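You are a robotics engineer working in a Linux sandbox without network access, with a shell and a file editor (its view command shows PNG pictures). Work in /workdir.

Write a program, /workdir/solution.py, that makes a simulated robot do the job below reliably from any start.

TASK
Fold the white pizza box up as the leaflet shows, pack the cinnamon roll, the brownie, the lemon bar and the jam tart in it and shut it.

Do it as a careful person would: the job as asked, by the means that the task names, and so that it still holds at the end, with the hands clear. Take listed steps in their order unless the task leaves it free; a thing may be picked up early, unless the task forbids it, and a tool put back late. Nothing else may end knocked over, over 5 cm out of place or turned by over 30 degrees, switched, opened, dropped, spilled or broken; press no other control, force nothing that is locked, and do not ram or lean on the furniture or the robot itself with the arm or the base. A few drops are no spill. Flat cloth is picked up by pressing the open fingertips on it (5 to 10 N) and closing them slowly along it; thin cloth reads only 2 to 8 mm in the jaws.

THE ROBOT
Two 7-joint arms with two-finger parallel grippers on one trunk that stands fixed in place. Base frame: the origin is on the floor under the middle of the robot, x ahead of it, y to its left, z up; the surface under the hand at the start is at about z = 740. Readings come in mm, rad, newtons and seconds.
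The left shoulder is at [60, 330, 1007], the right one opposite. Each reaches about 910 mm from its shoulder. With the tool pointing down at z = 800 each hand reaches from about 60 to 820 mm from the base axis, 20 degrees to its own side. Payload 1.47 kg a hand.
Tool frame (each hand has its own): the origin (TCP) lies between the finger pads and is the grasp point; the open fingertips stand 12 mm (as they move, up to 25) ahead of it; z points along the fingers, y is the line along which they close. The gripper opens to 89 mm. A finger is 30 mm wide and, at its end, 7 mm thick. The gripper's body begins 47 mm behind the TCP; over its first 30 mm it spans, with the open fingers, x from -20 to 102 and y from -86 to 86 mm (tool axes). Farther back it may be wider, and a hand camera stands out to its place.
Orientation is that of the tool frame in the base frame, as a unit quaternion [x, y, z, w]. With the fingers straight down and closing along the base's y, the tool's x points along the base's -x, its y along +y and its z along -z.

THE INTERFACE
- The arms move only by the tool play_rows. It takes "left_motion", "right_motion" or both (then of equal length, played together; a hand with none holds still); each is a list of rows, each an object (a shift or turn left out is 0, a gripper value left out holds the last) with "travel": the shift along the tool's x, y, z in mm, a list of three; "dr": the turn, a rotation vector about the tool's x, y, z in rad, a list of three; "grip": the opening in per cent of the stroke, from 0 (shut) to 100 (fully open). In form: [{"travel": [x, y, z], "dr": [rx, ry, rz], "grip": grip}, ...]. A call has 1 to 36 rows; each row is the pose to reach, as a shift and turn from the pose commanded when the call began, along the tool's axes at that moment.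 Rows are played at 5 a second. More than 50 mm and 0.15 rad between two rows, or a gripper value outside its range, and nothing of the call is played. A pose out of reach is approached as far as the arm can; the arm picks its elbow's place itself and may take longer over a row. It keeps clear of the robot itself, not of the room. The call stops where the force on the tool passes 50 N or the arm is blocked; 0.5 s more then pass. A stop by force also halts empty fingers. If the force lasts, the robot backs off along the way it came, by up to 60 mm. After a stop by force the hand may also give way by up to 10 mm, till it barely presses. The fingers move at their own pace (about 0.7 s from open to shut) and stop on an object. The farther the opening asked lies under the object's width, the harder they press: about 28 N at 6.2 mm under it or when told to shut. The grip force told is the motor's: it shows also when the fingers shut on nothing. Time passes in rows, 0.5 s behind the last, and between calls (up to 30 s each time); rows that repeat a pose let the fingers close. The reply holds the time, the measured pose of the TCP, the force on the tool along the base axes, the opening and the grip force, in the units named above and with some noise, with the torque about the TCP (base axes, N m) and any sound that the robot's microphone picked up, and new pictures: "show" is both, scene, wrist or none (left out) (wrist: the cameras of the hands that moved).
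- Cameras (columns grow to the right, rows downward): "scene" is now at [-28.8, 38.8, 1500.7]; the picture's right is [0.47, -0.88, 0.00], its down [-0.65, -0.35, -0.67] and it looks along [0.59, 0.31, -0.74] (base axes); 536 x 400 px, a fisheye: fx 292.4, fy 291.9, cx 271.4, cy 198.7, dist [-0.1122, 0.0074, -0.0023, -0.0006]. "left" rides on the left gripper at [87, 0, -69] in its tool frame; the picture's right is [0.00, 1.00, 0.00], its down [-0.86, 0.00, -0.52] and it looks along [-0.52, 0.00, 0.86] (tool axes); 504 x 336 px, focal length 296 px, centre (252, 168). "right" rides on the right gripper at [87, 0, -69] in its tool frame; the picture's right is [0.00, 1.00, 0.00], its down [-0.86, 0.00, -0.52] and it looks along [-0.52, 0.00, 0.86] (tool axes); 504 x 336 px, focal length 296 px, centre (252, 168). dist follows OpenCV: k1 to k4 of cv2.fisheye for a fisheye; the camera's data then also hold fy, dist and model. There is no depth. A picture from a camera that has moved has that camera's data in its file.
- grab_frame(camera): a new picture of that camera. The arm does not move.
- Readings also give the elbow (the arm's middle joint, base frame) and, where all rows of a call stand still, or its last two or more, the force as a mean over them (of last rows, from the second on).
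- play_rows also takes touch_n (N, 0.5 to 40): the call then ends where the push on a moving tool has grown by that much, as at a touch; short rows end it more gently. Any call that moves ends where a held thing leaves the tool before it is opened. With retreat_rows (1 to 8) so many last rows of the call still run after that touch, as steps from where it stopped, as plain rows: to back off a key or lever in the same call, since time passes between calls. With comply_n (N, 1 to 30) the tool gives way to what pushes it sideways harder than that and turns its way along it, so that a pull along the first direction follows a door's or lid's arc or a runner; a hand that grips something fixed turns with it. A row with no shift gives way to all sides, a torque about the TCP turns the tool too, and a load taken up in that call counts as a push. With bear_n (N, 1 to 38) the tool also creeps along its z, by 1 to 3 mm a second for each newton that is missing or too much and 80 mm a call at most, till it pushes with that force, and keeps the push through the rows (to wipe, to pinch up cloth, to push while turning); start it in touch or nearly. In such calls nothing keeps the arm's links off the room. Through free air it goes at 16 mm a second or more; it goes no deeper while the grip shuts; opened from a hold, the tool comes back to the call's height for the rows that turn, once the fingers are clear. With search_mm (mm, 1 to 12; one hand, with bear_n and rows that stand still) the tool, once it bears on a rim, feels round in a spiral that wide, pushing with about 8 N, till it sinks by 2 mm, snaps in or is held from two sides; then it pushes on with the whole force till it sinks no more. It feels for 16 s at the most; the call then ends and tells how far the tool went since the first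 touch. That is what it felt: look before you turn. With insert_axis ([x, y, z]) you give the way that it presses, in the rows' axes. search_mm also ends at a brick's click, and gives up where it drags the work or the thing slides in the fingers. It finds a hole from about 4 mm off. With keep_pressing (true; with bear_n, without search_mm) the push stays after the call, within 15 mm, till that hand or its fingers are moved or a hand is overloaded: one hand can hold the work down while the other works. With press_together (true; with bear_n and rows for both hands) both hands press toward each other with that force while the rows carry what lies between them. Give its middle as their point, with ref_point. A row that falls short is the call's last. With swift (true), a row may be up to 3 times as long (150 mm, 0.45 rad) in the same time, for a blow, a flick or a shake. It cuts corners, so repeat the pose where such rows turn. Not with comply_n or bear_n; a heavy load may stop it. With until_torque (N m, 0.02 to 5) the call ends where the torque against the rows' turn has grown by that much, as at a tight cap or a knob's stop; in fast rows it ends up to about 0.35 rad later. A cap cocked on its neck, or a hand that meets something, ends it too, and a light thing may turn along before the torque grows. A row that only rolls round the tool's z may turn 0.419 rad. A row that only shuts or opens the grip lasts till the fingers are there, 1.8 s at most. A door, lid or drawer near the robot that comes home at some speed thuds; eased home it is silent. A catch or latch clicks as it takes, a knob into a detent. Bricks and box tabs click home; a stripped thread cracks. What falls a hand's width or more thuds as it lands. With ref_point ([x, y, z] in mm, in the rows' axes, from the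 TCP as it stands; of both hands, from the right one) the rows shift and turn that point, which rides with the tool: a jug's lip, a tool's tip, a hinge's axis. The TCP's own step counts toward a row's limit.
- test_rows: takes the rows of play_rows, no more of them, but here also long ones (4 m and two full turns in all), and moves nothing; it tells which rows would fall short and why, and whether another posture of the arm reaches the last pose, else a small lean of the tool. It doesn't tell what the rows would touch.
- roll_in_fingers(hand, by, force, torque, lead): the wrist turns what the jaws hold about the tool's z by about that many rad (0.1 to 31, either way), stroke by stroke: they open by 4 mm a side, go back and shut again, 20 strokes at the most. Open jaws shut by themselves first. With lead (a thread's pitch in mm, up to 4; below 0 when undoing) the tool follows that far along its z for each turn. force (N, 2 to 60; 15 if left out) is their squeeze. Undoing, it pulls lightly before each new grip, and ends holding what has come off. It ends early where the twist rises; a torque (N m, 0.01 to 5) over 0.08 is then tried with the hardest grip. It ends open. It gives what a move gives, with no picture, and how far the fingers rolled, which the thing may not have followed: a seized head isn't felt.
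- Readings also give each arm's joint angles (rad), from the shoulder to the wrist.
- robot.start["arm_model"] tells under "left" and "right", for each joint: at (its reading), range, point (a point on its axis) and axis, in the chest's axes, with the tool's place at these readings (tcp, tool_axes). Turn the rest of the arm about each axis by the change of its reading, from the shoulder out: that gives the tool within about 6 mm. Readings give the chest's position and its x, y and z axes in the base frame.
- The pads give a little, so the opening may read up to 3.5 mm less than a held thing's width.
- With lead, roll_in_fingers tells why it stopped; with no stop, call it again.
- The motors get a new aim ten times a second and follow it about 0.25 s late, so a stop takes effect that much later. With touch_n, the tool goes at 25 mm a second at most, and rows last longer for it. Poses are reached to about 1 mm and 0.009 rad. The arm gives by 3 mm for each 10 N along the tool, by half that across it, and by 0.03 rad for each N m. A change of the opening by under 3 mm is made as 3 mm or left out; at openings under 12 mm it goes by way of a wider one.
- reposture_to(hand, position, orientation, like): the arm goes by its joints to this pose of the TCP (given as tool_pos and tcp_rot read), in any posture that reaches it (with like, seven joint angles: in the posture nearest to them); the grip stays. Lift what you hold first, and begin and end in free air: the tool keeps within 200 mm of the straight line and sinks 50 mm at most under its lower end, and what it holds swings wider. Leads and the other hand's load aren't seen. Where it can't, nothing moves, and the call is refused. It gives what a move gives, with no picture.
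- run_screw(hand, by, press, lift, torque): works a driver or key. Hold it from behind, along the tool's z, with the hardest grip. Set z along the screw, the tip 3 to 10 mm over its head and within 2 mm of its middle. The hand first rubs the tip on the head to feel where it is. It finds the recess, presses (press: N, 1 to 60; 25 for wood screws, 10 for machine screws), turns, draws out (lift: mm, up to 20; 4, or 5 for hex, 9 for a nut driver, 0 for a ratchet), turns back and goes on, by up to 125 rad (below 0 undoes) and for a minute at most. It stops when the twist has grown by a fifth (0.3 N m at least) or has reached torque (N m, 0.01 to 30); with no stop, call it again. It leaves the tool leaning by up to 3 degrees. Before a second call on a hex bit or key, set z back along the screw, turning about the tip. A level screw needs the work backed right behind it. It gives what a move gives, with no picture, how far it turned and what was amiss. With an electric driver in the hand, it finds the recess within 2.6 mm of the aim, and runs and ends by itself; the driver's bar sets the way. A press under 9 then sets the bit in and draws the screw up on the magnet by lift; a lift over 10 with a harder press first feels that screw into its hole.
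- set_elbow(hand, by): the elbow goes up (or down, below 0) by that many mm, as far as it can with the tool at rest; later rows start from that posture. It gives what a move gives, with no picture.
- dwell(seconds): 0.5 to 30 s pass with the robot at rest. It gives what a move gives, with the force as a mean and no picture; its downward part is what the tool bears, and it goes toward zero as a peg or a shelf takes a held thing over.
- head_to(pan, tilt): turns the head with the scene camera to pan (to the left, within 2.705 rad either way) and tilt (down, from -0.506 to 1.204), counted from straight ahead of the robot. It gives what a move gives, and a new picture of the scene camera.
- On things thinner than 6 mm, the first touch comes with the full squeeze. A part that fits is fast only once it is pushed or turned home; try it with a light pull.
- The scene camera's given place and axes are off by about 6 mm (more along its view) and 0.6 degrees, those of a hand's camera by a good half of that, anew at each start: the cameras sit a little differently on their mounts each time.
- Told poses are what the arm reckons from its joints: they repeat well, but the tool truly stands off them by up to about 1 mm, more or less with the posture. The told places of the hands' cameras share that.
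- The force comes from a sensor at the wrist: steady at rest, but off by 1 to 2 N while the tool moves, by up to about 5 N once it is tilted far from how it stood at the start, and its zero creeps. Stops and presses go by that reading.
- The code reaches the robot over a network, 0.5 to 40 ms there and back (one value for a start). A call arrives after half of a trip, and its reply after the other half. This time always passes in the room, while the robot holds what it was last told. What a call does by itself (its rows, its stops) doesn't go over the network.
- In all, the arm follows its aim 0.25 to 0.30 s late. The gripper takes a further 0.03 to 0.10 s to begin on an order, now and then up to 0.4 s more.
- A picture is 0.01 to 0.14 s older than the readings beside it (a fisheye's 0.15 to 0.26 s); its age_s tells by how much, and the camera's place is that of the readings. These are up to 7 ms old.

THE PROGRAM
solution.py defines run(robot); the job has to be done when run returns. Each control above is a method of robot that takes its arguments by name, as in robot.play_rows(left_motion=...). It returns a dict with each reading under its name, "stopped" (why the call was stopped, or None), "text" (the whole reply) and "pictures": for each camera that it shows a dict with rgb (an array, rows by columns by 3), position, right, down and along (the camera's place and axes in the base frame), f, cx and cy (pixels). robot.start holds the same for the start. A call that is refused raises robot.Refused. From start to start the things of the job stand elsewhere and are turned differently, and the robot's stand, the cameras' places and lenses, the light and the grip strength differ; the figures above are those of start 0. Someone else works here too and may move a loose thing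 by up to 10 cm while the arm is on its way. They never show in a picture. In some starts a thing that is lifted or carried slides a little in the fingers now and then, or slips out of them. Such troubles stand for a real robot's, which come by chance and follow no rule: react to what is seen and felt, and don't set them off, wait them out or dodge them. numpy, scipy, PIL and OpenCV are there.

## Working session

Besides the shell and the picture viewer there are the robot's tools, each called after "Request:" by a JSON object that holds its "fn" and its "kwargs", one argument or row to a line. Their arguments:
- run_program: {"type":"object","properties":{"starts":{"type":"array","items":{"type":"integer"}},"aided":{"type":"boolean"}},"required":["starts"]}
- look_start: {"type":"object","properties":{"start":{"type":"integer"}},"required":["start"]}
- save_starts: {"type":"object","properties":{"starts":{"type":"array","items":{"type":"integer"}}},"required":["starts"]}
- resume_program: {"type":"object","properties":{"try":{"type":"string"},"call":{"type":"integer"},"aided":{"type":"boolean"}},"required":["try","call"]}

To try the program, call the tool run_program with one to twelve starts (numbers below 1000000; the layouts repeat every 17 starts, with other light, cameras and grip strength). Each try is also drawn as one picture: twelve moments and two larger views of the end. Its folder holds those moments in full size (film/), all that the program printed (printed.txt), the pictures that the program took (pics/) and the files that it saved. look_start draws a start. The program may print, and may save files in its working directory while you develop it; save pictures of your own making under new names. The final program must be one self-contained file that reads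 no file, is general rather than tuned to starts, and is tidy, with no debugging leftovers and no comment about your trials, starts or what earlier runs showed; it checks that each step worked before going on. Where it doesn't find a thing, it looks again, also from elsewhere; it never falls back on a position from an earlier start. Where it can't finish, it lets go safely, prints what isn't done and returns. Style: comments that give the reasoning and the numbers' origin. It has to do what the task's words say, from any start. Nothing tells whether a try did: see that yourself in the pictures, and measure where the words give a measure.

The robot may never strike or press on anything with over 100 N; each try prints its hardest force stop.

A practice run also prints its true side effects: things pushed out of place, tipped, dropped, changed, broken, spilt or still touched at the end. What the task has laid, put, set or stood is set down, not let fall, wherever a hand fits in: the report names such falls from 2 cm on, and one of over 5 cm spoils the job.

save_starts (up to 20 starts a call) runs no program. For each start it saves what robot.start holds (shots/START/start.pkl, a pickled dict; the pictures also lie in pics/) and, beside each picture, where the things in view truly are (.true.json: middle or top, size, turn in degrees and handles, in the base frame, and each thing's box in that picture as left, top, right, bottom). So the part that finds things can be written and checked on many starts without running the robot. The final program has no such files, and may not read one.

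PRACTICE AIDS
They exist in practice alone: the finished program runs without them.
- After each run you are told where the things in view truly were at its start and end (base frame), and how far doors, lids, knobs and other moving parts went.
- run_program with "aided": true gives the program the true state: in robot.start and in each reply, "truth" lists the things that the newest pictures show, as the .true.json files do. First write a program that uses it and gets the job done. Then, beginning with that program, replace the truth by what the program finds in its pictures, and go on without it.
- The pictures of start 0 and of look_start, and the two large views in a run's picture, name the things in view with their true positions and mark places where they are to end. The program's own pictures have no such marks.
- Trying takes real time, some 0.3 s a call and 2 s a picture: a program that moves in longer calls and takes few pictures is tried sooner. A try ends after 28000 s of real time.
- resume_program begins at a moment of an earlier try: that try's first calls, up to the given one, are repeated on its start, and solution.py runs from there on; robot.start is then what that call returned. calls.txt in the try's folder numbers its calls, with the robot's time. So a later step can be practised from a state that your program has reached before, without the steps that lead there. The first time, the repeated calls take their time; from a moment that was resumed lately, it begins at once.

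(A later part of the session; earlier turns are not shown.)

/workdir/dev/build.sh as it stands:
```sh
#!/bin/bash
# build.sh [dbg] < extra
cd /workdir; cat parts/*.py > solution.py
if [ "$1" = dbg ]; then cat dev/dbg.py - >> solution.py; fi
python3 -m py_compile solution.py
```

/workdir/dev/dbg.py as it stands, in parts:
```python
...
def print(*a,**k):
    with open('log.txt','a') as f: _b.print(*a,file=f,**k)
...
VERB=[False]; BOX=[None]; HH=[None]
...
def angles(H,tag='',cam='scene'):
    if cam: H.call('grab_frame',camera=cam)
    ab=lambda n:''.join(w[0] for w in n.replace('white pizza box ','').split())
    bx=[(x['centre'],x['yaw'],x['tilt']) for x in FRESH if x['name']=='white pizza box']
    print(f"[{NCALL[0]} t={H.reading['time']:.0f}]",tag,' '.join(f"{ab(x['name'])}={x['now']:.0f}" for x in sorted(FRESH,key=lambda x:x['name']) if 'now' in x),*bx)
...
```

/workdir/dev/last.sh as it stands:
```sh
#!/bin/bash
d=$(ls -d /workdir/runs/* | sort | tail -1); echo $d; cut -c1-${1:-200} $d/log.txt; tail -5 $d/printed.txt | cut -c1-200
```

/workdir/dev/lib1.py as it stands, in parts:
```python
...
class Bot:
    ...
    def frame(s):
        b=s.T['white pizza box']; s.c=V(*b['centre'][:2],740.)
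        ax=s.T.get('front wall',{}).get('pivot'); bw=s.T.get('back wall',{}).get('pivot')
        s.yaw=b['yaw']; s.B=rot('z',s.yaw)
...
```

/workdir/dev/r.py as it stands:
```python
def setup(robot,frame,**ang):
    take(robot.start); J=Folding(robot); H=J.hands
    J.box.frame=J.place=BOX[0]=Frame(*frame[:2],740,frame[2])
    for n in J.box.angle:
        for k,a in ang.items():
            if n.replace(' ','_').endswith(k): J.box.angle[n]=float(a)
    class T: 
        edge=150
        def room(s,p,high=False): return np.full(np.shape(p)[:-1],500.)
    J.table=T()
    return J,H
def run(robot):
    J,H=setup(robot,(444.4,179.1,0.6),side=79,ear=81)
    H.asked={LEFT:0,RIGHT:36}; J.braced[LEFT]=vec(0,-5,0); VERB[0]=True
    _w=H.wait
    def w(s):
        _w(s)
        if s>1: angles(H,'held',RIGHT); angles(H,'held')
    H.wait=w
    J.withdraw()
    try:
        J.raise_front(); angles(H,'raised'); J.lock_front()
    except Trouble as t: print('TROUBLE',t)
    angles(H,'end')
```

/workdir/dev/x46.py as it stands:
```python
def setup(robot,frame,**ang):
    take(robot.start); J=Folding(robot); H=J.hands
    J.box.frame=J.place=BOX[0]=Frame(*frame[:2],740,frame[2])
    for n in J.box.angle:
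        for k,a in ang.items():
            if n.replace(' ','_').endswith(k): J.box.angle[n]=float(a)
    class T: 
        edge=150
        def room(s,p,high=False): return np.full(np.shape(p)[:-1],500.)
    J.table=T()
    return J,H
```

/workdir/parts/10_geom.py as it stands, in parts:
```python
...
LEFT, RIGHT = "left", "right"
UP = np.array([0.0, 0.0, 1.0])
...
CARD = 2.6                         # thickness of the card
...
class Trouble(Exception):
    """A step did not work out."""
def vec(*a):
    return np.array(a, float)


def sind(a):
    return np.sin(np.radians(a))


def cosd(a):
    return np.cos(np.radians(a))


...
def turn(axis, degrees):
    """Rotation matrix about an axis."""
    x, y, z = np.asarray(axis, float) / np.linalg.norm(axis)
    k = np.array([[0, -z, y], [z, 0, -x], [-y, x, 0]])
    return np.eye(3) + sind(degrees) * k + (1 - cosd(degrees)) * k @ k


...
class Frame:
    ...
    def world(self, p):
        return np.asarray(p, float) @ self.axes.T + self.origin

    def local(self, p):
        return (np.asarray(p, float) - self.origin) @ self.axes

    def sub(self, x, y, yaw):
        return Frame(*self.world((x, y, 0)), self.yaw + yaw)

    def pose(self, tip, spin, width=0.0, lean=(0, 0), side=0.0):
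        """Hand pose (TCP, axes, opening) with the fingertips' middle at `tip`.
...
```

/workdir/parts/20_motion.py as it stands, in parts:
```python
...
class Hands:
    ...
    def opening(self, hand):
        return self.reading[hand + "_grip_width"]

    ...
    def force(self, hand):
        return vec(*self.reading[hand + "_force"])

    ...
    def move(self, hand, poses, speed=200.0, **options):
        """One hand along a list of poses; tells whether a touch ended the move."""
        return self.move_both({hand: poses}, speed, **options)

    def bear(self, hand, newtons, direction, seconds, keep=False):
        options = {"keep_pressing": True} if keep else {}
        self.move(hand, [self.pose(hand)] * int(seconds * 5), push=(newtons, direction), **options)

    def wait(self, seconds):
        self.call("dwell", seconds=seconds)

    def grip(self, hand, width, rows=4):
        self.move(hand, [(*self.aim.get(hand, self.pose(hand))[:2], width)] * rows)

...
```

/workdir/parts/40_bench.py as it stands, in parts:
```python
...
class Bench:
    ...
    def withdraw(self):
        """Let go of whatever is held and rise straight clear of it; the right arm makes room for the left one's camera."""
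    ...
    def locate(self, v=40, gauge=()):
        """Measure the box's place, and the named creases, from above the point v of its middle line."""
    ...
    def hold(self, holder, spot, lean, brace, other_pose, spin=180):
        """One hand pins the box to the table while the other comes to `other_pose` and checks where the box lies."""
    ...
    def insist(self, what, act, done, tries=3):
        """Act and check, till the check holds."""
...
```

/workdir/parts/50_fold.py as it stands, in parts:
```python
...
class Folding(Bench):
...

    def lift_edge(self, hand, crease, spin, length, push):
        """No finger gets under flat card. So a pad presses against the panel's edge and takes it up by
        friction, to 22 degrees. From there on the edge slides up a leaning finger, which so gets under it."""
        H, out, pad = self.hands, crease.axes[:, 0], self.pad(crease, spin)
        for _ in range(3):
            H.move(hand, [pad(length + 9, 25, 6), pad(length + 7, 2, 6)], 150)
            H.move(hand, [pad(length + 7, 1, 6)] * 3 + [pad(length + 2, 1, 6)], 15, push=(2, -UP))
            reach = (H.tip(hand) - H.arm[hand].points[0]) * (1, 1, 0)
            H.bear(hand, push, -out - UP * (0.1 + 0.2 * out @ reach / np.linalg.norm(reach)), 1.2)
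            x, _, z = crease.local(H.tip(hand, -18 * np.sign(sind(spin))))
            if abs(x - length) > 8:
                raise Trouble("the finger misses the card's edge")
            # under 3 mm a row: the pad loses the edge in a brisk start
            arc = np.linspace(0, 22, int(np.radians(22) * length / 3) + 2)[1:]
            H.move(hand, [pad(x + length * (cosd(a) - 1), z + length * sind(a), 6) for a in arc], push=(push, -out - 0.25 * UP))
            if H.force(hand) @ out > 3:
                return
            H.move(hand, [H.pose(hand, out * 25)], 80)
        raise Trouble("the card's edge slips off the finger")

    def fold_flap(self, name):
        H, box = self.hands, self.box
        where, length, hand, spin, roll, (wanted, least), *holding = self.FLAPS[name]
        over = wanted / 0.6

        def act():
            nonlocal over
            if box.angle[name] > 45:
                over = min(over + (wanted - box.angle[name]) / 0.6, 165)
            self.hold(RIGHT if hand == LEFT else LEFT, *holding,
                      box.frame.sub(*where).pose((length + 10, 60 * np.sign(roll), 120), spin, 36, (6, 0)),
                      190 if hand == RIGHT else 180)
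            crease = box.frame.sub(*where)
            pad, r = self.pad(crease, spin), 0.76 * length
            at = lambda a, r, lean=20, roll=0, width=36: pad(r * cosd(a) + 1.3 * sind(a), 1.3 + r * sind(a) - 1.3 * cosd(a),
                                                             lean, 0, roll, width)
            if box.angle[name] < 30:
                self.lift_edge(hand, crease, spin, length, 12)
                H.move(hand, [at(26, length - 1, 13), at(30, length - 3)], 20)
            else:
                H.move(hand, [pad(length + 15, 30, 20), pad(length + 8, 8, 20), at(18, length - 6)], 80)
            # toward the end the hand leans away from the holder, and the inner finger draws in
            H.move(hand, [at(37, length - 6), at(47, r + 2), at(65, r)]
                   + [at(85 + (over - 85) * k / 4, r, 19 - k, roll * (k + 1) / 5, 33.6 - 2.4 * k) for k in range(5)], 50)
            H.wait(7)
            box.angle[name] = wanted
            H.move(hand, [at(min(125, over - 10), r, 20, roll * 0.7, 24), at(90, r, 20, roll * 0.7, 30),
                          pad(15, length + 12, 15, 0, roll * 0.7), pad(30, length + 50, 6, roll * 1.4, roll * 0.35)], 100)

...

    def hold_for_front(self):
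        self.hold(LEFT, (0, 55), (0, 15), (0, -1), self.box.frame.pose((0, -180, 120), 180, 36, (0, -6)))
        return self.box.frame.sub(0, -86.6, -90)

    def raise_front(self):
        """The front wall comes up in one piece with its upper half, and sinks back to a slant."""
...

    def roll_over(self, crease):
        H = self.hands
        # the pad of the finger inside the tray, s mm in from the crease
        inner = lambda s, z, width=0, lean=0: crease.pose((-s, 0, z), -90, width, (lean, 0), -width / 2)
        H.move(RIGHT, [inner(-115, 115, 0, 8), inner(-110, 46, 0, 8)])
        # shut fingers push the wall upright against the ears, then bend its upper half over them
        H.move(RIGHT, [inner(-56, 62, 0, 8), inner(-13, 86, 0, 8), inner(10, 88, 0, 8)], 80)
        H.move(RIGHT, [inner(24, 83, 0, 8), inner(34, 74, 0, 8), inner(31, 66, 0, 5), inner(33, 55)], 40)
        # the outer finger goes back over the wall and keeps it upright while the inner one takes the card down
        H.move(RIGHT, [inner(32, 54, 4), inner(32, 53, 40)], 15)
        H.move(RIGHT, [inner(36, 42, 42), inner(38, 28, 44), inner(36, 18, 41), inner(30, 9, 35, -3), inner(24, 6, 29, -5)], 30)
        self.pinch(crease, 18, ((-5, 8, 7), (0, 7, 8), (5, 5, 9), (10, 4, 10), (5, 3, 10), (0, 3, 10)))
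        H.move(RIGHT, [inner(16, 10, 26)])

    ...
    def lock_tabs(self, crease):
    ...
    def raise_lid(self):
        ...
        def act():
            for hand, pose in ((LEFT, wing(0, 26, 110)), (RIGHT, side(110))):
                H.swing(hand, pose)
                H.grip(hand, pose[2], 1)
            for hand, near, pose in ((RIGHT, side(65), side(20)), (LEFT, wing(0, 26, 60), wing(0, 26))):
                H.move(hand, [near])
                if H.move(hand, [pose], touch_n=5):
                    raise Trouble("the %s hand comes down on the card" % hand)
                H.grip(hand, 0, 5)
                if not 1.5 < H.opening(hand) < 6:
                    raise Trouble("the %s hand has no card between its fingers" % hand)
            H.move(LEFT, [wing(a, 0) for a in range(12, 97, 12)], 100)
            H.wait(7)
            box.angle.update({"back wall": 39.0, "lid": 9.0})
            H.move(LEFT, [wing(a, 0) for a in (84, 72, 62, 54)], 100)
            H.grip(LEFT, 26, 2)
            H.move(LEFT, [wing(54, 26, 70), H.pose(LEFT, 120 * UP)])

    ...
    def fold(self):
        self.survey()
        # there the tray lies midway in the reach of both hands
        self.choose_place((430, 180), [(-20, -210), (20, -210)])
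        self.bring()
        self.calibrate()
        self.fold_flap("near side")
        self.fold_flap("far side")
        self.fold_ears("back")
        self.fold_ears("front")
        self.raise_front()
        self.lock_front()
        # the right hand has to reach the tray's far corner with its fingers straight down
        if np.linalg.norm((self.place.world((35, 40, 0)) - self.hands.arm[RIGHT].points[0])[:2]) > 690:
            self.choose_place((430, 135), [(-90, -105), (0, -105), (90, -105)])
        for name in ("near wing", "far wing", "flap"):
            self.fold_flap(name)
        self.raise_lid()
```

```bash
cd /workdir && python3 - <<'EOF'
p='parts/50_fold.py'; s=open(p).read()
a=s.index('    def lift_edge'); b=s.index('    def fold_flap')
s=s[:a]+'''    def lift_edge(self, hand, crease, spin, length):
        """No finger gets under flat card. So a pad presses against the panel's edge and takes it up by friction.
        The crease gives at about 15 degrees; from 35 the edge sinks back to a height that lets the finger under."""
        H, out, pad = self.hands, crease.axes[:, 0], self.pad(crease, spin)
        for _ in range(3):
            H.move(hand, [pad(length + 9, 25, 6), pad(length + 7, 2, 6)], 150)
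            H.move(hand, [pad(length + 7, 1, 6)] * 3 + [pad(length + 2, 1, 6)], 15, push=(2, -UP))
            reach = (H.tip(hand) - H.arm[hand].points[0]) * (1, 1, 0)
            H.bear(hand, 12, -out - UP * (0.1 + 0.2 * out @ reach / np.linalg.norm(reach)), 1.2)
            x, _, z = crease.local(H.tip(hand, -18 * np.sign(sind(spin))))
            if abs(x - length) > 8:
                raise Trouble("the finger misses the card's edge")
            # in short rows: the pad loses the edge in a brisk start
            H.move(hand, [pad(x + length * (cosd(a) - 1), z + length * sind(a), 6) for a in np.linspace(3, 35, 10)],
                   push=(12, -out - 0.3 * UP))
            held = H.force(hand) @ out > 2
            H.move(hand, [H.pose(hand, out * 25)], 80)
            if held:
                return
        raise Trouble("the card's edge slips off the finger")

'''+s[b:]
old=s[s.index("            if box.angle[name] < 30:\n"):s.index("                   + [at(85 + (over")]
new='''            if box.angle[name] < 20:
                self.lift_edge(hand, crease, spin, length)
            H.move(hand, [pad(length + 12, 25, 14), pad(length + 6, 3, 20)], 80)
            if H.move(hand, [pad(length - 3, 3, 20), at(15, length - 6)], touch_n=10):
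                raise Trouble("the finger does not get under the card")
            # toward the end the hand leans away from the holder, and the inner finger draws in
            H.move(hand, [at(30, length - 8), at(45, r + 2), at(65, r)]
'''
s=s.replace(old,new)
a=s.index('    def hold_for_front'); b=s.index('    def roll_over')
s=s[:a]+'''    def pinch_card(self, hand, above, pose):
        """Come down astride a standing panel and take it between the fingers."""
        H = self.hands
        H.move(hand, [above])
        if H.move(hand, [pose], touch_n=5):
            raise Trouble("the %s hand comes down on the card" % hand)
        H.grip(hand, 0, 5)
        if not 1.5 < H.opening(hand) < 6:
            raise Trouble("the %s hand has no card between its fingers" % hand)

    def crease_front(self):
        """Lifted by its far edge, the front wall might give at any of its three creases. So it is held
        down, and the tray is tipped up by a side instead; set down again, the tray leaves the wall aslant."""
        H, box = self.hands, self.box

        def side(a, width, n=22):
            slant = 90 - box.angle["far side"]
            place, axes, _ = box.frame.pose((81.4 + n * sind(slant), 40, n * cosd(slant)), 270, width, (slant, 20))
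            hinge, tip = box.frame.world((0, -86.6, CARD / 2)), turn(box.frame.axes[:, 0], a)
            return hinge + tip @ (place - hinge), tip @ axes, width

        def act():
            self.hold(RIGHT, (0, -152), (0, -18), (0, 0), side(0, 30, 120), 190)
            self.pinch_card(LEFT, side(0, 30, 65), side(0, 30))
            H.move(LEFT, [side(a, 0) for a in range(7, 43, 7)], 80)
            H.wait(4)
            box.angle["front wall"] = 20.0
            H.move(LEFT, [side(a, 0) for a in range(35, -1, -7)], 80)
            H.grip(LEFT, 30, 3)
            H.move(LEFT, [side(0, 30, 80)])

        def done():
            self.locate(0, ["front wall"])
            return box.angle["front wall"] > 9

        self.insist("Creasing the front wall", act, done)

    def lock_front(self):
        """Raise the front wall, roll its upper half over the ears, and press its tabs into the floor's slots."""
        H, box = self.hands, self.box
        panels = ("front wall", "wall top", "inner wall")

        def act():
            self.hold(LEFT, (0, 55), (0, 15), (0, -1), box.frame.pose((0, -200, 120), 180, 0, (0, -6)))
            crease = box.frame.sub(0, -86.6, -90)
            self.roll_over(crease)
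            box.angle.update(dict.fromkeys(panels, 90.0))
            self.lock_tabs(crease)

        def done():
            self.locate(0, panels[:1])
            return H.clicks >= clicks + 2 and box.angle["front wall"] > 83

        clicks = H.clicks
        self.insist("Locking the front wall", act, done)

'''+s[b:]
s=s.replace('''        H.move(RIGHT, [inner(-115, 115, 0, 8), inner(-110, 46, 0, 8)])
        # shut fingers push the wall upright against the ears, then bend its upper half over them
        H.move(RIGHT, [inner(-56, 62, 0, 8), inner(-13, 86, 0, 8), inner(10, 88, 0, 8)], 80)
''','''        H.move(RIGHT, [inner(-120, 60, 0, 14), inner(-118, 8, 0, 20)])
        # shut fingers push the wall upright against the ears, then bend its upper half over them
        H.move(RIGHT, [inner(-r * cosd(a), r * sind(a), 0, lean) for a, r, lean in
                       ((5, 100, 20), (15, 88, 20), (30, 80, 20), (48, 76, 16), (65, 76, 12), (81, 80, 8), (96, 86, 8))], 70)
''')
s=s.replace("        self.raise_front()\n","        self.crease_front()\n")
old=s[s.index("            for hand, near, pose in ((RIGHT, side(65)"):s.index("            H.move(LEFT, [wing(a, 0) for a in range(12")]
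s=s.replace(old,'''            self.pinch_card(RIGHT, side(65), side(20))
            self.pinch_card(LEFT, wing(0, 26, 60), wing(0, 26))
''')
open(p,'w').write(s)
EOF
python3 - <<'EOF'
p='/workdir/dev/x46.py'; s=open(p).read()
s+='''
def watch(H,names,cam='scene'):
    """print the true angles after every call made from the named functions"""
    import sys
    c=H.call
    def call(name,**a):
        r=c(name,**a); f=sys._getframe(1)
        while f.f_code.co_name in ('move_both','move','bear','wait','swing','grip','view'): f=f.f_back
        if name!='grab_frame' and f.f_code.co_name in names:
            c('grab_frame',camera=cam); T={x['name'].replace('white pizza box ',''):x for x in FRESH}
            ab=lambda n:''.join(w[0] for w in n.split())
            print('          ',' '.join(f"{ab(n)}={T[n]['now']:.0f}" for n in WATCH if n in T))
        return r
    H.call=call
WATCH=['front wall','wall top','inner wall']
'''
open(p,'w').write(s)
EOF
cat dev/x46.py - > dev/r.py <<'EOF'
def run(robot):
    J,H=setup(robot,(444.4,179.1,0.6),side=79,ear=81)
    H.asked={LEFT:0,RIGHT:36}; J.braced[LEFT]=vec(0,-5,0); VERB[0]=True
    J.withdraw(); watch(H,('act','roll_over','lock_tabs','pinch'))
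    try:
        J.crease_front(); angles(H,'raised'); J.lock_front()
    except Trouble as t: print('TROUBLE',t)
    angles(H,'end')
EOF
dev/build.sh dbg < dev/r.py
cat > dev/brief.sh <<'EOF'
#!/bin/bash
/workdir/dev/last.sh 300 | grep -v "withdraw:\|park:\|look:\| hold:\|touch_down:\|locate:" | sed -E 's/ +/ /g; s/\[ /[/g; s/ \]/]/g; s/ g [0-9]+//g' | cut -c1-${1:-190}
EOF
chmod +x dev/brief.sh
```

```text
(no output)
```

Request:
{"fn": "resume_program", "kwargs": {
  "try": "runs/044_start4",
  "call": 236,
  "aided": true
}}

```text
start 4: the program ran to its end; ended at 603 s after 144 calls; force stops 0; side effects: none; picture: runs/048_start4/film.png
truly, at the start (base frame, mm): white pizza box middle [411.0, 188.0, 741.0], turned 171.0 degrees; cinnamon roll middle [561.0, -176.0, 758.0], turned 3.0 degrees; white pizza box inside top [411.0, 186.0, 743.0], turned 171.0 degrees; brownie middle [637.0, -258.0, 755.0], turned 8.0 degrees; lemon bar middle [566.0, -262.0, 755.0], turned -1.0 degrees; jam tart middle [633.0, -172.0, 754.0], turned 3.0 degrees; baking tin middle [599.0, -217.0, 744.0], turned 3.0 degrees; white pizza box back wall middle [394.0, 79.0, 741.0], turned to -0.0 degrees (shut 90.0, open 0.0); white pizza box left side middle [515.0, 171.0, 741.0], turned to 0.0 degrees (shut 90.0, open 0.0); white pizza box left back ear middle [498.0, 63.0, 741.0], turned to 0.0 degrees (shut 90.0, open 0.0); white pizza box right side middle [307.0, 204.0, 741.0], turned to -0.0 degrees (shut 90.0, open 0.0); white pizza box right back ear middle [290.0, 96.0, 741.0], turned to 0.0 degrees (shut 90.0, open 0.0); white pizza box front wall middle [429.0, 297.0, 741.0], turned to -0.0 degrees (shut 90.0, open 0.0); white pizza box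 lid middle [377.0, -25.0, 741.0], turned to -0.0 degrees (shut 90.0, open 0.0); white pizza box left lid wing middle [471.0, -43.0, 741.0], turned to 0.0 degrees (shut 90.0, open 0.0); white pizza box left front ear middle [533.0, 282.0, 741.0], turned to -0.0 degrees (shut 90.0, open 0.0)
truly, at the end (base frame, mm): white pizza box middle [440.0, 178.0, 742.0], turned 0.0 degrees; cinnamon roll middle [561.0, -176.0, 758.0], turned 3.0 degrees; white pizza box inside top [440.0, 179.0, 743.0], turned 0.0 degrees; brownie middle [637.0, -258.0, 755.0], turned 8.0 degrees; lemon bar middle [566.0, -262.0, 755.0], turned -1.0 degrees; jam tart middle [633.0, -172.0, 754.0], turned 3.0 degrees; white pizza box left side middle [354.0, 177.0, 765.0], turned to 79.5 degrees (shut 90.0, open 0.0); white pizza box left back ear middle [379.0, 265.0, 769.0], turned to 79.1 degrees (shut 90.0, open 0.0); white pizza box left front ear middle [383.0, 89.0, 770.0], turned to 79.5 degrees (shut 90.0, open 0.0); white pizza box right back ear middle [501.0, 266.0, 771.0], turned to 80.0 degrees (shut 90.0, open 0.0); white pizza box right side middle [527.0, 178.0, 764.0], turned to 75.7 degrees (shut 90.0, open 0.0); white pizza box right front ear middle [500.0, 91.0, 771.0], turned to 81.5 degrees (shut 90.0, open 0.0); white pizza box back wall middle [439.0, 288.0, 742.0], turned to 0.0 degrees (shut 90.0, open 0.0); white pizza box front wall middle [440.0, 67.0, 743.0], turned to 4.4 degrees (shut 90.0, open 0.0); white pizza box wall top middle [441.0, 41.0, 745.0], turned to -0.4 degrees (shut 90.0, open 0.0); white pizza box inner wall middle [441.0, 14.0, 747.0], turned to 0.2 degrees (shut 90.0, open 0.0)
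truly, parts that move: white pizza box back wall turns from 90 (shut) to 0 (open) degrees: -0 at the start, -1.9 to 0.8 on the way, 0 at the end; white pizza box left side turns from 90 (shut) to 0 (open) degrees: 0 at the start, 0 to 79.5 on the way, 79.5 at the end; white pizza box left back ear turns from 90 (shut) to 0 (open) degrees: 0 at the start, 0 to 79.2 on the way, 79.1 at the end; white pizza box right side turns from 90 (shut) to 0 (open) degrees: -0 at the start, -0 to 77.4 on the way, 75.7 at the end; white pizza box right back ear turns from 90 (shut) to 0 (open) degrees: 0 at the start, 0 to 80 on the way, 80 at the end; white pizza box front wall turns from 90 (shut) to 0 (open) degrees: -0 at the start, -6 to 34.7 on the way, 4.4 at the end; white pizza box lid turns from 90 (shut) to 0 (open) degrees: -0 at the start, -0.8 to 0.7 on the way, -0 at the end; white pizza box left lid wing turns from 90 (shut) to 0 (open) degrees: 0 at the start, 0 to 0.1 on the way, 0.1 at the end
```

```bash
cd /workdir && dev/brief.sh
```

```text
/workdir/runs/048_start4
 4 call:1081 t=431 gap 502 l tip [104.1 40.4 118.3] F [-0.5 1.3 0.1] w 0.0 q [0.3 0.3 -0.3 1.9 0.5 1.2 1.4] 
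 5 call:1081 t=432 gap 502 l tip [104.1 40.2 118.] F [-0.4 1.2 0.1] w 29.9 
 6 call:1081 t=434 gap 172 r tip [-0.2 -152.4 110.] F [0.5 -0.3 0.2] w 36.0 q [1.3 0.2 -0.6 2.2 0.6 0.7 0.] 
 7 call:1081 t=435 gap 173 r tip [-0.2 -152.4 110.1] F [0.2 -0.3 0.] w 0.0 
 8 call:1081 t=436 gap 175 r tip [0.2 -151.3 60.1] F [0.5 -0.5 0.] w 0.0 
 9 call:1081 t=440 gap 178 r tip [0.6 -152.2 5.1] F [0.6 0.2 1.4] w 0.0 STOP stopped in row 2 (right hand): the force on the tool changed
 10 call:1081 t=442 gap 180 r tip [0.5 -152.7 3.7] F [-1.7 -2.2 26.1] w 0.0 
 11 call:1081 t=443 gap 180 r tip [0.6 -152.7 3.7] F [-1.7 -2.4 26.] w 0.0 
[11 t=443] hold q=0.73 [435. 175.6] 0.4 err [-5.4 -3.8] 0.1 ns=76/80 nfe=83/80 nbe=81/79 fs=76/77 ffe=82/82 fbe=81/80
 12 call:1081 t=444 gap 167 l tip [97.3 39.9 63.9] F [-0.4 1.3 0.1] w 29.9 r tip [10.4 -149.3 3.7] F [-1.9 -2.3 26.] w 0.0 
 13 call:1081 t=446 gap 169 l tip [86.6 39.5 20.2] F [-0.4 1.4 0.3] w 29.9 r tip [10.4 -149.3 3.7] F [-1. -1.7 24.2] w 0.0 
 14 call:1081 t=448 gap 169 l tip [89.7 40.7 22.1] F [2.6 0.2 0.1] w 4.0 r tip [10.2 -149.1 3.7] F [-1.3 -1.5 24.2] w 0.0 
 15 call:1081 t=451 gap 79 l tip [89.6 -0.7 102.9] F [1.4 5.1 2.9] w 3.6 r tip [10.2 -149.1 3.7] F [-0.9 -1.4 23.8] w 0.0 
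 fw=32 wt=5 iw=3
 16 call:1081 t=455 gap 79 l tip [89.7 -0.7 103.] F [1.6 5. 3.] w 3.6 r tip [10.2 -149.1 3.7] F [-1.3 -1.5 24.2] w 0.0 
 fw=32 wt=5 iw=3
 17 call:1081 t=458 gap 170 l tip [89.6 41. 21.8] F [3.4 0.1 -2.1] w 3.6 r tip [10.1 -149.1 3.7] F [-1.4 -1.8 24.2] w 0.0 
 fw=-6 wt=2 iw=3
 18 call:1081 t=460 gap 169 l tip [89.5 40.9 21.4] F [-0.4 1.5 0.3] w 29.9 r tip [10. -149.2 3.7] F [-1.3 -1.6 24.1] w 0.0 
 fw=0 wt=-0 iw=0
 19 call:1081 t=461 gap 169 l tip [101.2 41. 78.4] F [-0.7 1.5 -0.1] w 29.9 r tip [10.1 -149.2 3.7] F [-1.2 -1.5 23.7] w 0.0 
 fw=0 wt=-0 iw=0
 20 call:1081 t=462 gap 173 l tip [101. 41.9 109.8] F [-0.6 1.4 -0.1] w 29.9 r tip [10.1 -149.2 3.7] F [-1.1 -1.6 23.9] w 0.0 
 21 call:1081 t=463 gap 172 r tip [10.1 -149.1 4.] F [-1.7 -1.9 7.7] w 0.0 
 22 call:1081 t=464 gap 173 r tip [5.9 -151.1 95.5] F [0.3 -0.4 0.1] w 0.0 
 23 call:1081 t=467 gap 502 r tip [-109.2 -575.1 257.6] F [0.6 -0.3 0.2] w 0.0 q [0.1 -0.7 -0.3 2.5 -0.2 1.4 -0.1] 
 24 call:1081 t=468 gap 452 l tip [-19.6 0.2 212.] F [-0.2 1.1 0.4] w 29.9 q [0.8 -0.6 -0.3 2.6 -0.4 0.8 0.8] 
 25 call:1081 t=470 gap 438 l tip [-24. 0. 223.8] F [-0.1 0.8 0.1] w 88.9 
 26 call:1081 t=470 gap 438 
[26 t=470] locate q=0.72 [441.3 184.2] 0.8 err [2.1 4.6] -0.1 fw=9/1 ns=76/80 nfe=79/80 nbe=80/79 fs=76/77 ffe=80/82 fbe=81/80
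[26 t=470] locate q=0.73 [441.2 184.] 0.8 err [2. 4.4] -0.1 fw=8/1 ns=76/80 nfe=79/80 nbe=79/79 fs=76/77 ffe=80/82 fbe=81/80
[26 t=470] locate q=0.73 [441.2 184.] 0.8 err [2. 4.4] -0.1 fw=8/1 ns=76/80 nfe=79/80 nbe=79/79 fs=76/77 ffe=80/82 fbe=81/80
 27 call:1081 t=473 gap 500 l tip [112.9 44.3 128.1] F [-0.4 1.5 0.1] w 88.9 q [0.3 0.4 -0.3 1.8 0.5 1.2 1.4] 
 28 call:1081 t=474 gap 500 l tip [109.9 39.8 116.7] F [-0.3 1.5 0.1] w 29.5 
 29 call:1081 t=476 gap 174 r tip [-0.2 -151.8 110.] F [0.1 -0.3 0.] w 0.0 q [1.3 0.2 -0.6 2.1 0.6 0.7 0.] 
 30 call:1081 t=477 gap 174 r tip [-0.3 -151.9 109.9] F [-0. -0.3 0.] w 0.0 
 31 call:1081 t=478 gap 178 r tip [1.1 -152.2 59.8] F [0.5 -0.4 0.1] w 0.0 
 32 call:1081 t=481 gap 180 r tip [0.1 -152.5 4.9] F [0.6 -0.3 1.4] w 0.0 STOP stopped in row 2 (right hand): the force on the tool changed
 33 call:1081 t=484 gap 181 r tip [-0.1 -152.2 3.6] F [-1.8 -1.9 25.5] w 0.0 
 34 call:1081 t=484 gap 181 r tip [-0.1 -152.2 3.6] F [-1.8 -2. 25.6] w 0.0 
[34 t=484] hold q=0.62 [435.1 181.5] -1.5 err [-4.3 1.5] -2.4 fw=3/-0 ns=74/80 nfe=75/80 nbe=79/79 fs=75/77 ffe=82/82 fbe=79/80
 35 call:1081 t=486 gap 167 l tip [98.9 40. 62.6] F [-0.5 1.5 0.6] w 29.5 r tip [12. -149.4 3.6] F [-1.4 -1.7 25.2] w 0.0 
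 36 call:1081 t=488 gap 167 l tip [87.3 40.4 21.2] F [-0.3 1.5 0.4] w 29.5 r tip [12. -149.4 3.6] F [-1.6 -2. 25.5] w 0.0 
 37 call:1081 t=490 gap 167 l tip [88.7 40.6 21.7] F [2.1 0.7 0.3] w 4.7 r tip [11.9 -149.3 3.6] F [-1.9 -1.8 25.6] w 0.0 
 38 call:1081 t=493 gap 77 l tip [89.9 -1.4 102.6] F [2.5 4.6 2.9] w 4.0 r tip [11.9 -149.3 3.6] F [-1.6 -1.4 25.] w 0.0 
 fw=35 wt=4 iw=2
 39 call:1081 t=497 gap 77 l tip [90. -1.8 103.] F [2.5 4.6 2.6] w 4.0 r tip [11.9 -149.3 3.6] F [-1.8 -1.7 25.6] w 0.0 
 fw=35 wt=4 iw=2
 40 call:1081 t=500 gap 167 l tip [89.3 40.5 21.7] F [2.2 1.1 0.4] w 4.3 r tip [11.9 -149.4 3.6] F [-1.6 -1.6 25.2] w 0.0 
 fw=-3 wt=1 iw=2
 41 call:1081 t=502 gap 166 l tip [87.7 39.9 20.9] F [-0.3 1.3 0.] w 29.9 r tip [11.9 -149.4 3.6] F [-1.7 -1.9 25.5] w 0.0 
 fw=0 wt=-0 iw=0
 42 call:1081 t=503 gap 169 l tip [101.5 40.2 76.7] F [-0.4 1.2 -0.1] w 29.9 r tip [11.9 -149.4 3.6] F [-1.7 -1.8 25.4] w 0.0 
 fw=0 wt=-0 iw=0
 43 call:1081 t=504 gap 171 l tip [102. 40.8 110.3] F [-0.2 1.1 -0.3] w 29.9 r tip [12. -149.4 3.6] F [-1.2 -1.3 24.6] w 0.0 
 44 call:1081 t=504 gap 171 r tip [12.1 -149.5 4.2] F [-0.1 -1.1 6.8] w 0.0 
 45 call:1081 t=506 gap 169 r tip [7.5 -152.7 94.9] F [0. -0.5 -0.1] w 0.0 
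 46 call:1081 t=508 gap 500 r tip [-90. -584.1 257.5] F [0.1 -0.5 0.4] w 0.0 q [0.1 -0.7 -0.3 2.5 -0.2 1.4 -0.1] 
 47 call:1081 t=510 gap 458 l tip [-19.7 -0.9 212.5] F [0.2 1. 0.1] w 29.9 q [0.7 -0.6 -0.3 2.6 -0.4 0.8 0.8] 
 48 call:1081 t=511 gap 444 l tip [-23.9 -0.8 224.5] F [-0. 0.9 0.] w 88.9 
 49 call:1081 t=512 gap 444 
[49 t=512] locate q=0.75 [441.4 184.1] 0.6 err [2.2 4.3] -0.1 fw=13/4 ns=76/80 nfe=72/80 nbe=79/79 fs=75/76 ffe=80/82 fbe=80/80
[49 t=512] locate q=0.75 [441.4 183.9] 0.6 err [2.2 4.1] -0.1 fw=13/4 ns=76/80 nfe=73/80 nbe=79/79 fs=75/76 ffe=80/82 fbe=79/80
[49 t=512] locate q=0.75 [441.4 183.9] 0.6 err [2.2 4.1] -0.1 fw=13/4 ns=76/80 nfe=73/80 nbe=79/79 fs=75/76 ffe=80/82 fbe=79/80
[49 t=512] raised bw=-0 fw=4 iw=0 lbe=79 lfe=80 ls=80 rbe=80 rfe=82 rs=76 wt=-0 ([439.0, 180.0, 742.0], 1.0, 0)
 50 call:1081 t=514 gap 500 l tip [0.6 58.5 121.8] F [-0.1 1.3 -0.1] w 88.9 q [0.4 -0.1 -0.3 2.5 0.3 0.8 -0.1] 
 51 call:1081 t=515 gap 500 l tip [-0.1 55.1 109.6] F [-0.3 1.2 -0.2] w 0.0 
 52 call:1081 t=518 gap 175 r tip [0.3 -200.5 120.3] F [0.3 -0.4 0.5] w 0.0 q [0.8 0.1 -0.2 2.1 0.2 0.8 0.5] 
 53 call:1081 t=519 gap 174 r tip [-0.3 -199.8 120.2] F [-0. -0.5 0.5] w 0.0 
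 54 call:1081 t=520 gap 180 l tip [0.5 55. 60.9] F [-0.2 1. 0.] w 0.0 
 55 call:1081 t=524 gap 181 l tip [-0.6 56. 4.7] F [-0.2 1.8 1.5] w 0.0 STOP stopped in row 2 (left hand): the force on the tool changed 
 56 call:1081 t=526 gap 181 l tip [0.1 55.2 3.7] F [-0.7 10.2 23.8] w 0.0 
 57 call:1081 t=527 gap 181 l tip [0.1 55. 3.7] F [-0.6 9.8 23.7] w 0.0 
[57 t=527] hold q=0.62 [436. 176.6] 0.6 err [-3.8 -2.2] -0.0 fw=-2/4 ns=91/80 nfe=72 nbe=79/79 fs=75/76 ffe=80/82 fbe=79/80
 58 call:1081 t=528 gap 204 l tip [5.8 61.9 3.7] F [-1.8 10.7 26.8] w 0.0 r tip [0. -204.4 8.6] F [0.3 -0.2 0.3] w 0.0 
 fw=4 wt=-0 iw=0
 59 call:1081 t=532 gap 76 l tip [5.7 61.5 3.7] F [-1.2 9.2 25.7] w 0.0 r tip [0. -78.1 84.8] F [0.2 -0.8 0.1] w 0.0 
 fw=4 wt=-0 iw=0
 60 call:1081 t=534 gap 33 l tip [5.7 61.1 3.7] F [-1.3 9. 26.1] w 0.0 r tip [-0.1 -53.8 54.9] F [-0. -0.8 0.7] w 0.0 
 fw=4 wt=-0 iw=0
 61 call:1081 t=536 gap 36 l tip [6. 60.8 3.6] F [-1. 8.4 25.7] w 0.0 r tip [0.2 -74.1 53.2] F [0.2 -0.4 0.6] w 40.3 
 fw=4 wt=-0 iw=0
 62 call:1081 t=539 gap 33 l tip [6. 60.5 3.6] F [-0.6 7.6 25.1] w 0.0 r tip [-0. -77.4 7.6] F [0.6 -0.8 1.1] w 28.8 
 fw=4 wt=-0 iw=0
 63 call:1081 t=542 gap 55 l tip [6.2 60.1 3.8] F [-0.4 6.8 25.2] w 0.0 r tip [-0.5 -83.4 10.5] F [0.4 -0.6 0.3] w 0.0 
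 fw=4 wt=-0 iw=0
 64 call:1081 t=543 gap 45 l tip [6.2 59.9 3.8] F [-0.6 6.7 25.4] w 0.0 r tip [0.4 -83.2 10.1] F [0.3 -0.7 0.3] w 25.9 
 fw=4 wt=-0 iw=0
 65 call:1081 t=544 gap 47 l tip [6.2 59.8 3.8] F [-0.6 6.7 25.6] w 0.0 r tip [-0.4 -84.2 7.1] F [0.5 -0.6 0.5] w 25.9 
 fw=4 wt=-0 iw=0
 66 call:1081 t=548 gap 53 l tip [6.3 59.5 3.8] F [-1.7 5.8 26.2] w 0.0 r tip [-0.1 -82.9 7.4] F [0.2 -0.7 0.4] w 0.0 
 fw=4 wt=-0 iw=0
 67 call:1081 t=550 gap 61 l tip [6.3 59.4 3.5] F [-1.4 5.1 26.2] w 0.0 r tip [0.5 -83.6 55.1] F [0.4 -0.6 0.5] w 0.0 
 fw=4 wt=-0 iw=0
 68 call:1081 t=551 gap 56 l tip [6.3 59.3 3.5] F [-1.1 5. 25.3] w 0.0 r tip [0.6 -83.5 32.2] F [0.1 -0.8 0.6] w 0.0 
 fw=4 wt=-0 iw=0
 69 call:1081 t=553 gap 53 l tip [6.3 59.3 3.6] F [-0.2 5.1 24.4] w 0.0 r tip [0.4 -82.2 2.8] F [-6. -7. 18.6] w 0.0 
 fw=4 wt=-0 iw=0
 70 call:1081 t=555 gap 53 l tip [6.4 59.2 3.5] F [-0.9 4.8 25.3] w 0.0 r tip [-0.2 -84.2 64.8] F [0.5 -0.7 0.3] w 25.9 
 fw=4 wt=-0 iw=0
 71 call:1081 t=556 gap 45 l tip [6.3 59.2 3.5] F [-0.7 4.5 25.1] w 0.0 r tip [-0.3 -84.1 7.2] F [0.4 -0.5 0.5] w 25.9 
 fw=4 wt=-0 iw=0
 72 call:1081 t=560 gap 55 l tip [6.3 59. 3.5] F [-0.7 4.7 25.3] w 0.0 r tip [0.4 -82.9 8.] F [0.4 -0.8 0.5] w 0.0 
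 fw=4 wt=-0 iw=0
 73 call:1081 t=561 gap 61 l tip [6.4 59. 3.5] F [-0.7 4.4 25.4] w 0.0 r tip [0.2 -82.7 54.6] F [0.4 -0.8 0.4] w 0.0 
 fw=4 wt=-0 iw=0
 74 call:1081 t=563 gap 57 l tip [6.4 58.9 3.6] F [-0.7 4.3 25.1] w 0.0 r tip [0. -82.9 32.3] F [0.3 -0.8 0.5] w 0.0 
 fw=4 wt=-0 iw=0
 75 call:1081 t=565 gap 53 l tip [6.5 58.9 3.6] F [0. 4.2 24.3] w 0.0 r tip [1.2 -82.4 2.8] F [-5.7 -8. 20.2] w 0.0 
 fw=4 wt=-0 iw=0
 76 call:1081 t=567 gap 53 l tip [6.4 58.9 3.6] F [-0.6 4.2 24.9] w 0.0 r tip [-0.5 -83.7 65.] F [0.4 -0.6 0.4] w 25.9 
 fw=4 wt=-0 iw=0
 77 call:1081 t=568 gap 45 l tip [6.3 58.7 3.6] F [-0.5 4.1 24.6] w 0.0 r tip [0.2 -84.2 6.4] F [0.5 -0.7 0.4] w 25.9 
 fw=4 wt=-0 iw=0
 78 call:1081 t=571 gap 55 l tip [6.4 58.6 3.6] F [-0.5 3.9 24.9] w 0.0 r tip [-0.6 -83.8 8.1] F [0.4 -0.8 0.5] w 0.0 
 fw=4 wt=-0 iw=0
 79 call:1081 t=574 gap 59 l tip [6.4 58.6 3.6] F [-0.4 3.8 24.6] w 0.0 r tip [-0.1 -82.6 54.7] F [0.3 -0.7 0.2] w 0.0 
 fw=4 wt=-0 iw=0
 80 call:1081 t=576 gap 56 l tip [6.4 58.5 3.6] F [-0.5 3.7 24.9] w 0.0 r tip [-0.1 -82.7 32.4] F [0.2 -0.7 0.5] w 0.0 
 fw=4 wt=-0 iw=0
 81 call:1081 t=577 gap 52 l tip [6.5 58.5 3.6] F [0.2 3.7 23.9] w 0.0 r tip [0.6 -81.6 2.8] F [-6.4 -8.2 19.9] w 0.0 
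 fw=4 wt=-0 iw=0
 82 call:1081 t=579 gap 54 l tip [6.4 58.5 3.6] F [-0.6 3.5 24.9] w 0.0 r tip [-1. -84.2 64.6] F [0.4 -0.4 0.6] w 25.9 
 fw=4 wt=-0 iw=0
 83 call:1081 t=580 gap 57 l tip [6.4 58.5 3.6] F [-0.6 3.7 24.9] w 0.0 r tip [-1.1 -84.7 109.7] F [0.4 -0.6 0.3] w 25.9 
 84 call:1081 t=581 gap 60 l tip [5.6 62.2 4.7] F [0.2 0.5 2.2] w 0.0 
 85 call:1081 t=582 gap 47 l tip [-0.4 61.9 98.6] F [-0.1 0.8 -0.5] w 0.0 
 86 call:1081 t=585 gap 498 r tip [-112.6 -575. 256.7] F [0.7 -0.6 0.2] w 25.9 q [0.1 -0.7 -0.3 2.5 -0.2 1.4 -0.] 
 87 call:1081 t=587 gap 452 l tip [-20. 0.1 212.6] F [-0.1 0.3 -0.1] w 0.0 q [0.8 -0.6 -0.3 2.6 -0.4 0.8 0.8] 
 88 call:1081 t=588 gap 428 l tip [-24.2 0.1 224.3] F [0. 0.3 0.] w 88.9 
 89 call:1081 t=589 gap 428 
[89 t=589] locate q=0.63 [441.6 182.4] 0.3 err [2. 4.8] -0.0 fw=84/4 wt=90/-0 iw=90/0 ns=76/80 nfe=75/80 nbe=80/79 fs=75/76 ffe=78/82 fbe=81/80
[89 t=589] locate q=0.43 [441.5 182.2] 0.3 err [1.9 4.6] -0.0 fw=21/4 wt=87/-0 iw=88/0 ns=76/80 nfe=71/80 nbe=80/79 fs=74/76 ffe=74/82 fbe=80/80
 90 call:1081 t=592 gap 473 l tip [-110.1 378.2 270.] F [0. 0.4 -0.2] w 88.9 q [-0.4 -0.4 -0.3 2.3 -0.1 1.3 -0.6] 
 91 call:1081 t=593 gap 473 
 92 call:1081 t=594 gap 473 
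[92 t=594] survey q=0.72 [434. 186.2] 0.2 err [-6. 8.5] -0.4 fw=91 wt=90 iw=90 ns=92 nfe=72 nbe=79/79 fs=71 ffe=85 fbe=83/80
 93 call:1081 t=596 gap 496 l tip [-24. 59.7 224.5] F [0.1 0.3 -0.1] w 88.9 q [0.6 -0.7 -0.3 2.7 -0.4 0.8 0.6] 
 94 call:1081 t=597 gap 496 l tip [-23.9 60.1 224.6] F [0. 0.4 -0.1] w 88.9 
 95 call:1081 t=598 gap 496 
[95 t=598] survey q=0.63 [441.6 183.9] 0.2 err [2. 6.3] -0.1 fw=81/4 wt=90 iw=90 ns=76/80 nfe=72/80 nbe=86/79 fs=75/76 ffe=75/82 fbe=87/80
[95 t=598] survey q=0.71 [436.3 183.7] 0.2 err [-3.3 6.1] -0.1 fw=91/4 wt=88 iw=88 ns=81/80 nfe=78/80 nbe=82/79 fs=75/76 ffe=82/82 fbe=83/80
[95 t=598] survey q=0.71 [436.3 183.7] 0.2 err [-3.3 6.1] -0.1 fw=91/4 wt=88 iw=88 ns=81/80 nfe=78/80 nbe=82/79 fs=75/76 ffe=82/82 fbe=83/80
 96 call:1081 t=601 gap 434 l tip [-24. -0. 223.9] F [0. 0.4 -0.3] w 88.9 q [0.7 -0.6 -0.3 2.6 -0.4 0.8 0.8] 
 97 call:1081 t=601 gap 435 l tip [-23.9 -0.1 224.1] F [0.1 0.5 -0.1] w 88.9 
 98 call:1081 t=602 gap 435 
[98 t=602] locate q=0.63 [441.8 182.3] 0.4 err [2.2 4.7] 0.0 fw=85/4 wt=88/-0 iw=88/0 ns=76/80 nfe=76/80 nbe=81/79 fs=75/76 ffe=77/82 fbe=82/80
[98 t=602] locate q=0.44 [441.6 182.4] 0.3 err [2. 4.8] -0.0 fw=24/4 wt=85/-0 iw=87/0 ns=76/80 nfe=72/80 nbe=81/79 fs=74/76 ffe=80/82 fbe=82/80
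[98 t=602] locate q=0.44 [441.6 182.4] 0.3 err [2. 4.8] -0.0 fw=24/4 wt=85/-0 iw=87/0 ns=76/80 nfe=72/80 nbe=81/79 fs=74/76 ffe=80/82 fbe=82/80
TROUBLE the box does not look as it should
[98 t=602] end bw=0 fw=4 iw=0 lbe=79 lfe=80 ls=80 rbe=80 rfe=82 rs=76 wt=-0 ([440.0, 178.0, 742.0], 0.0, 0)
```

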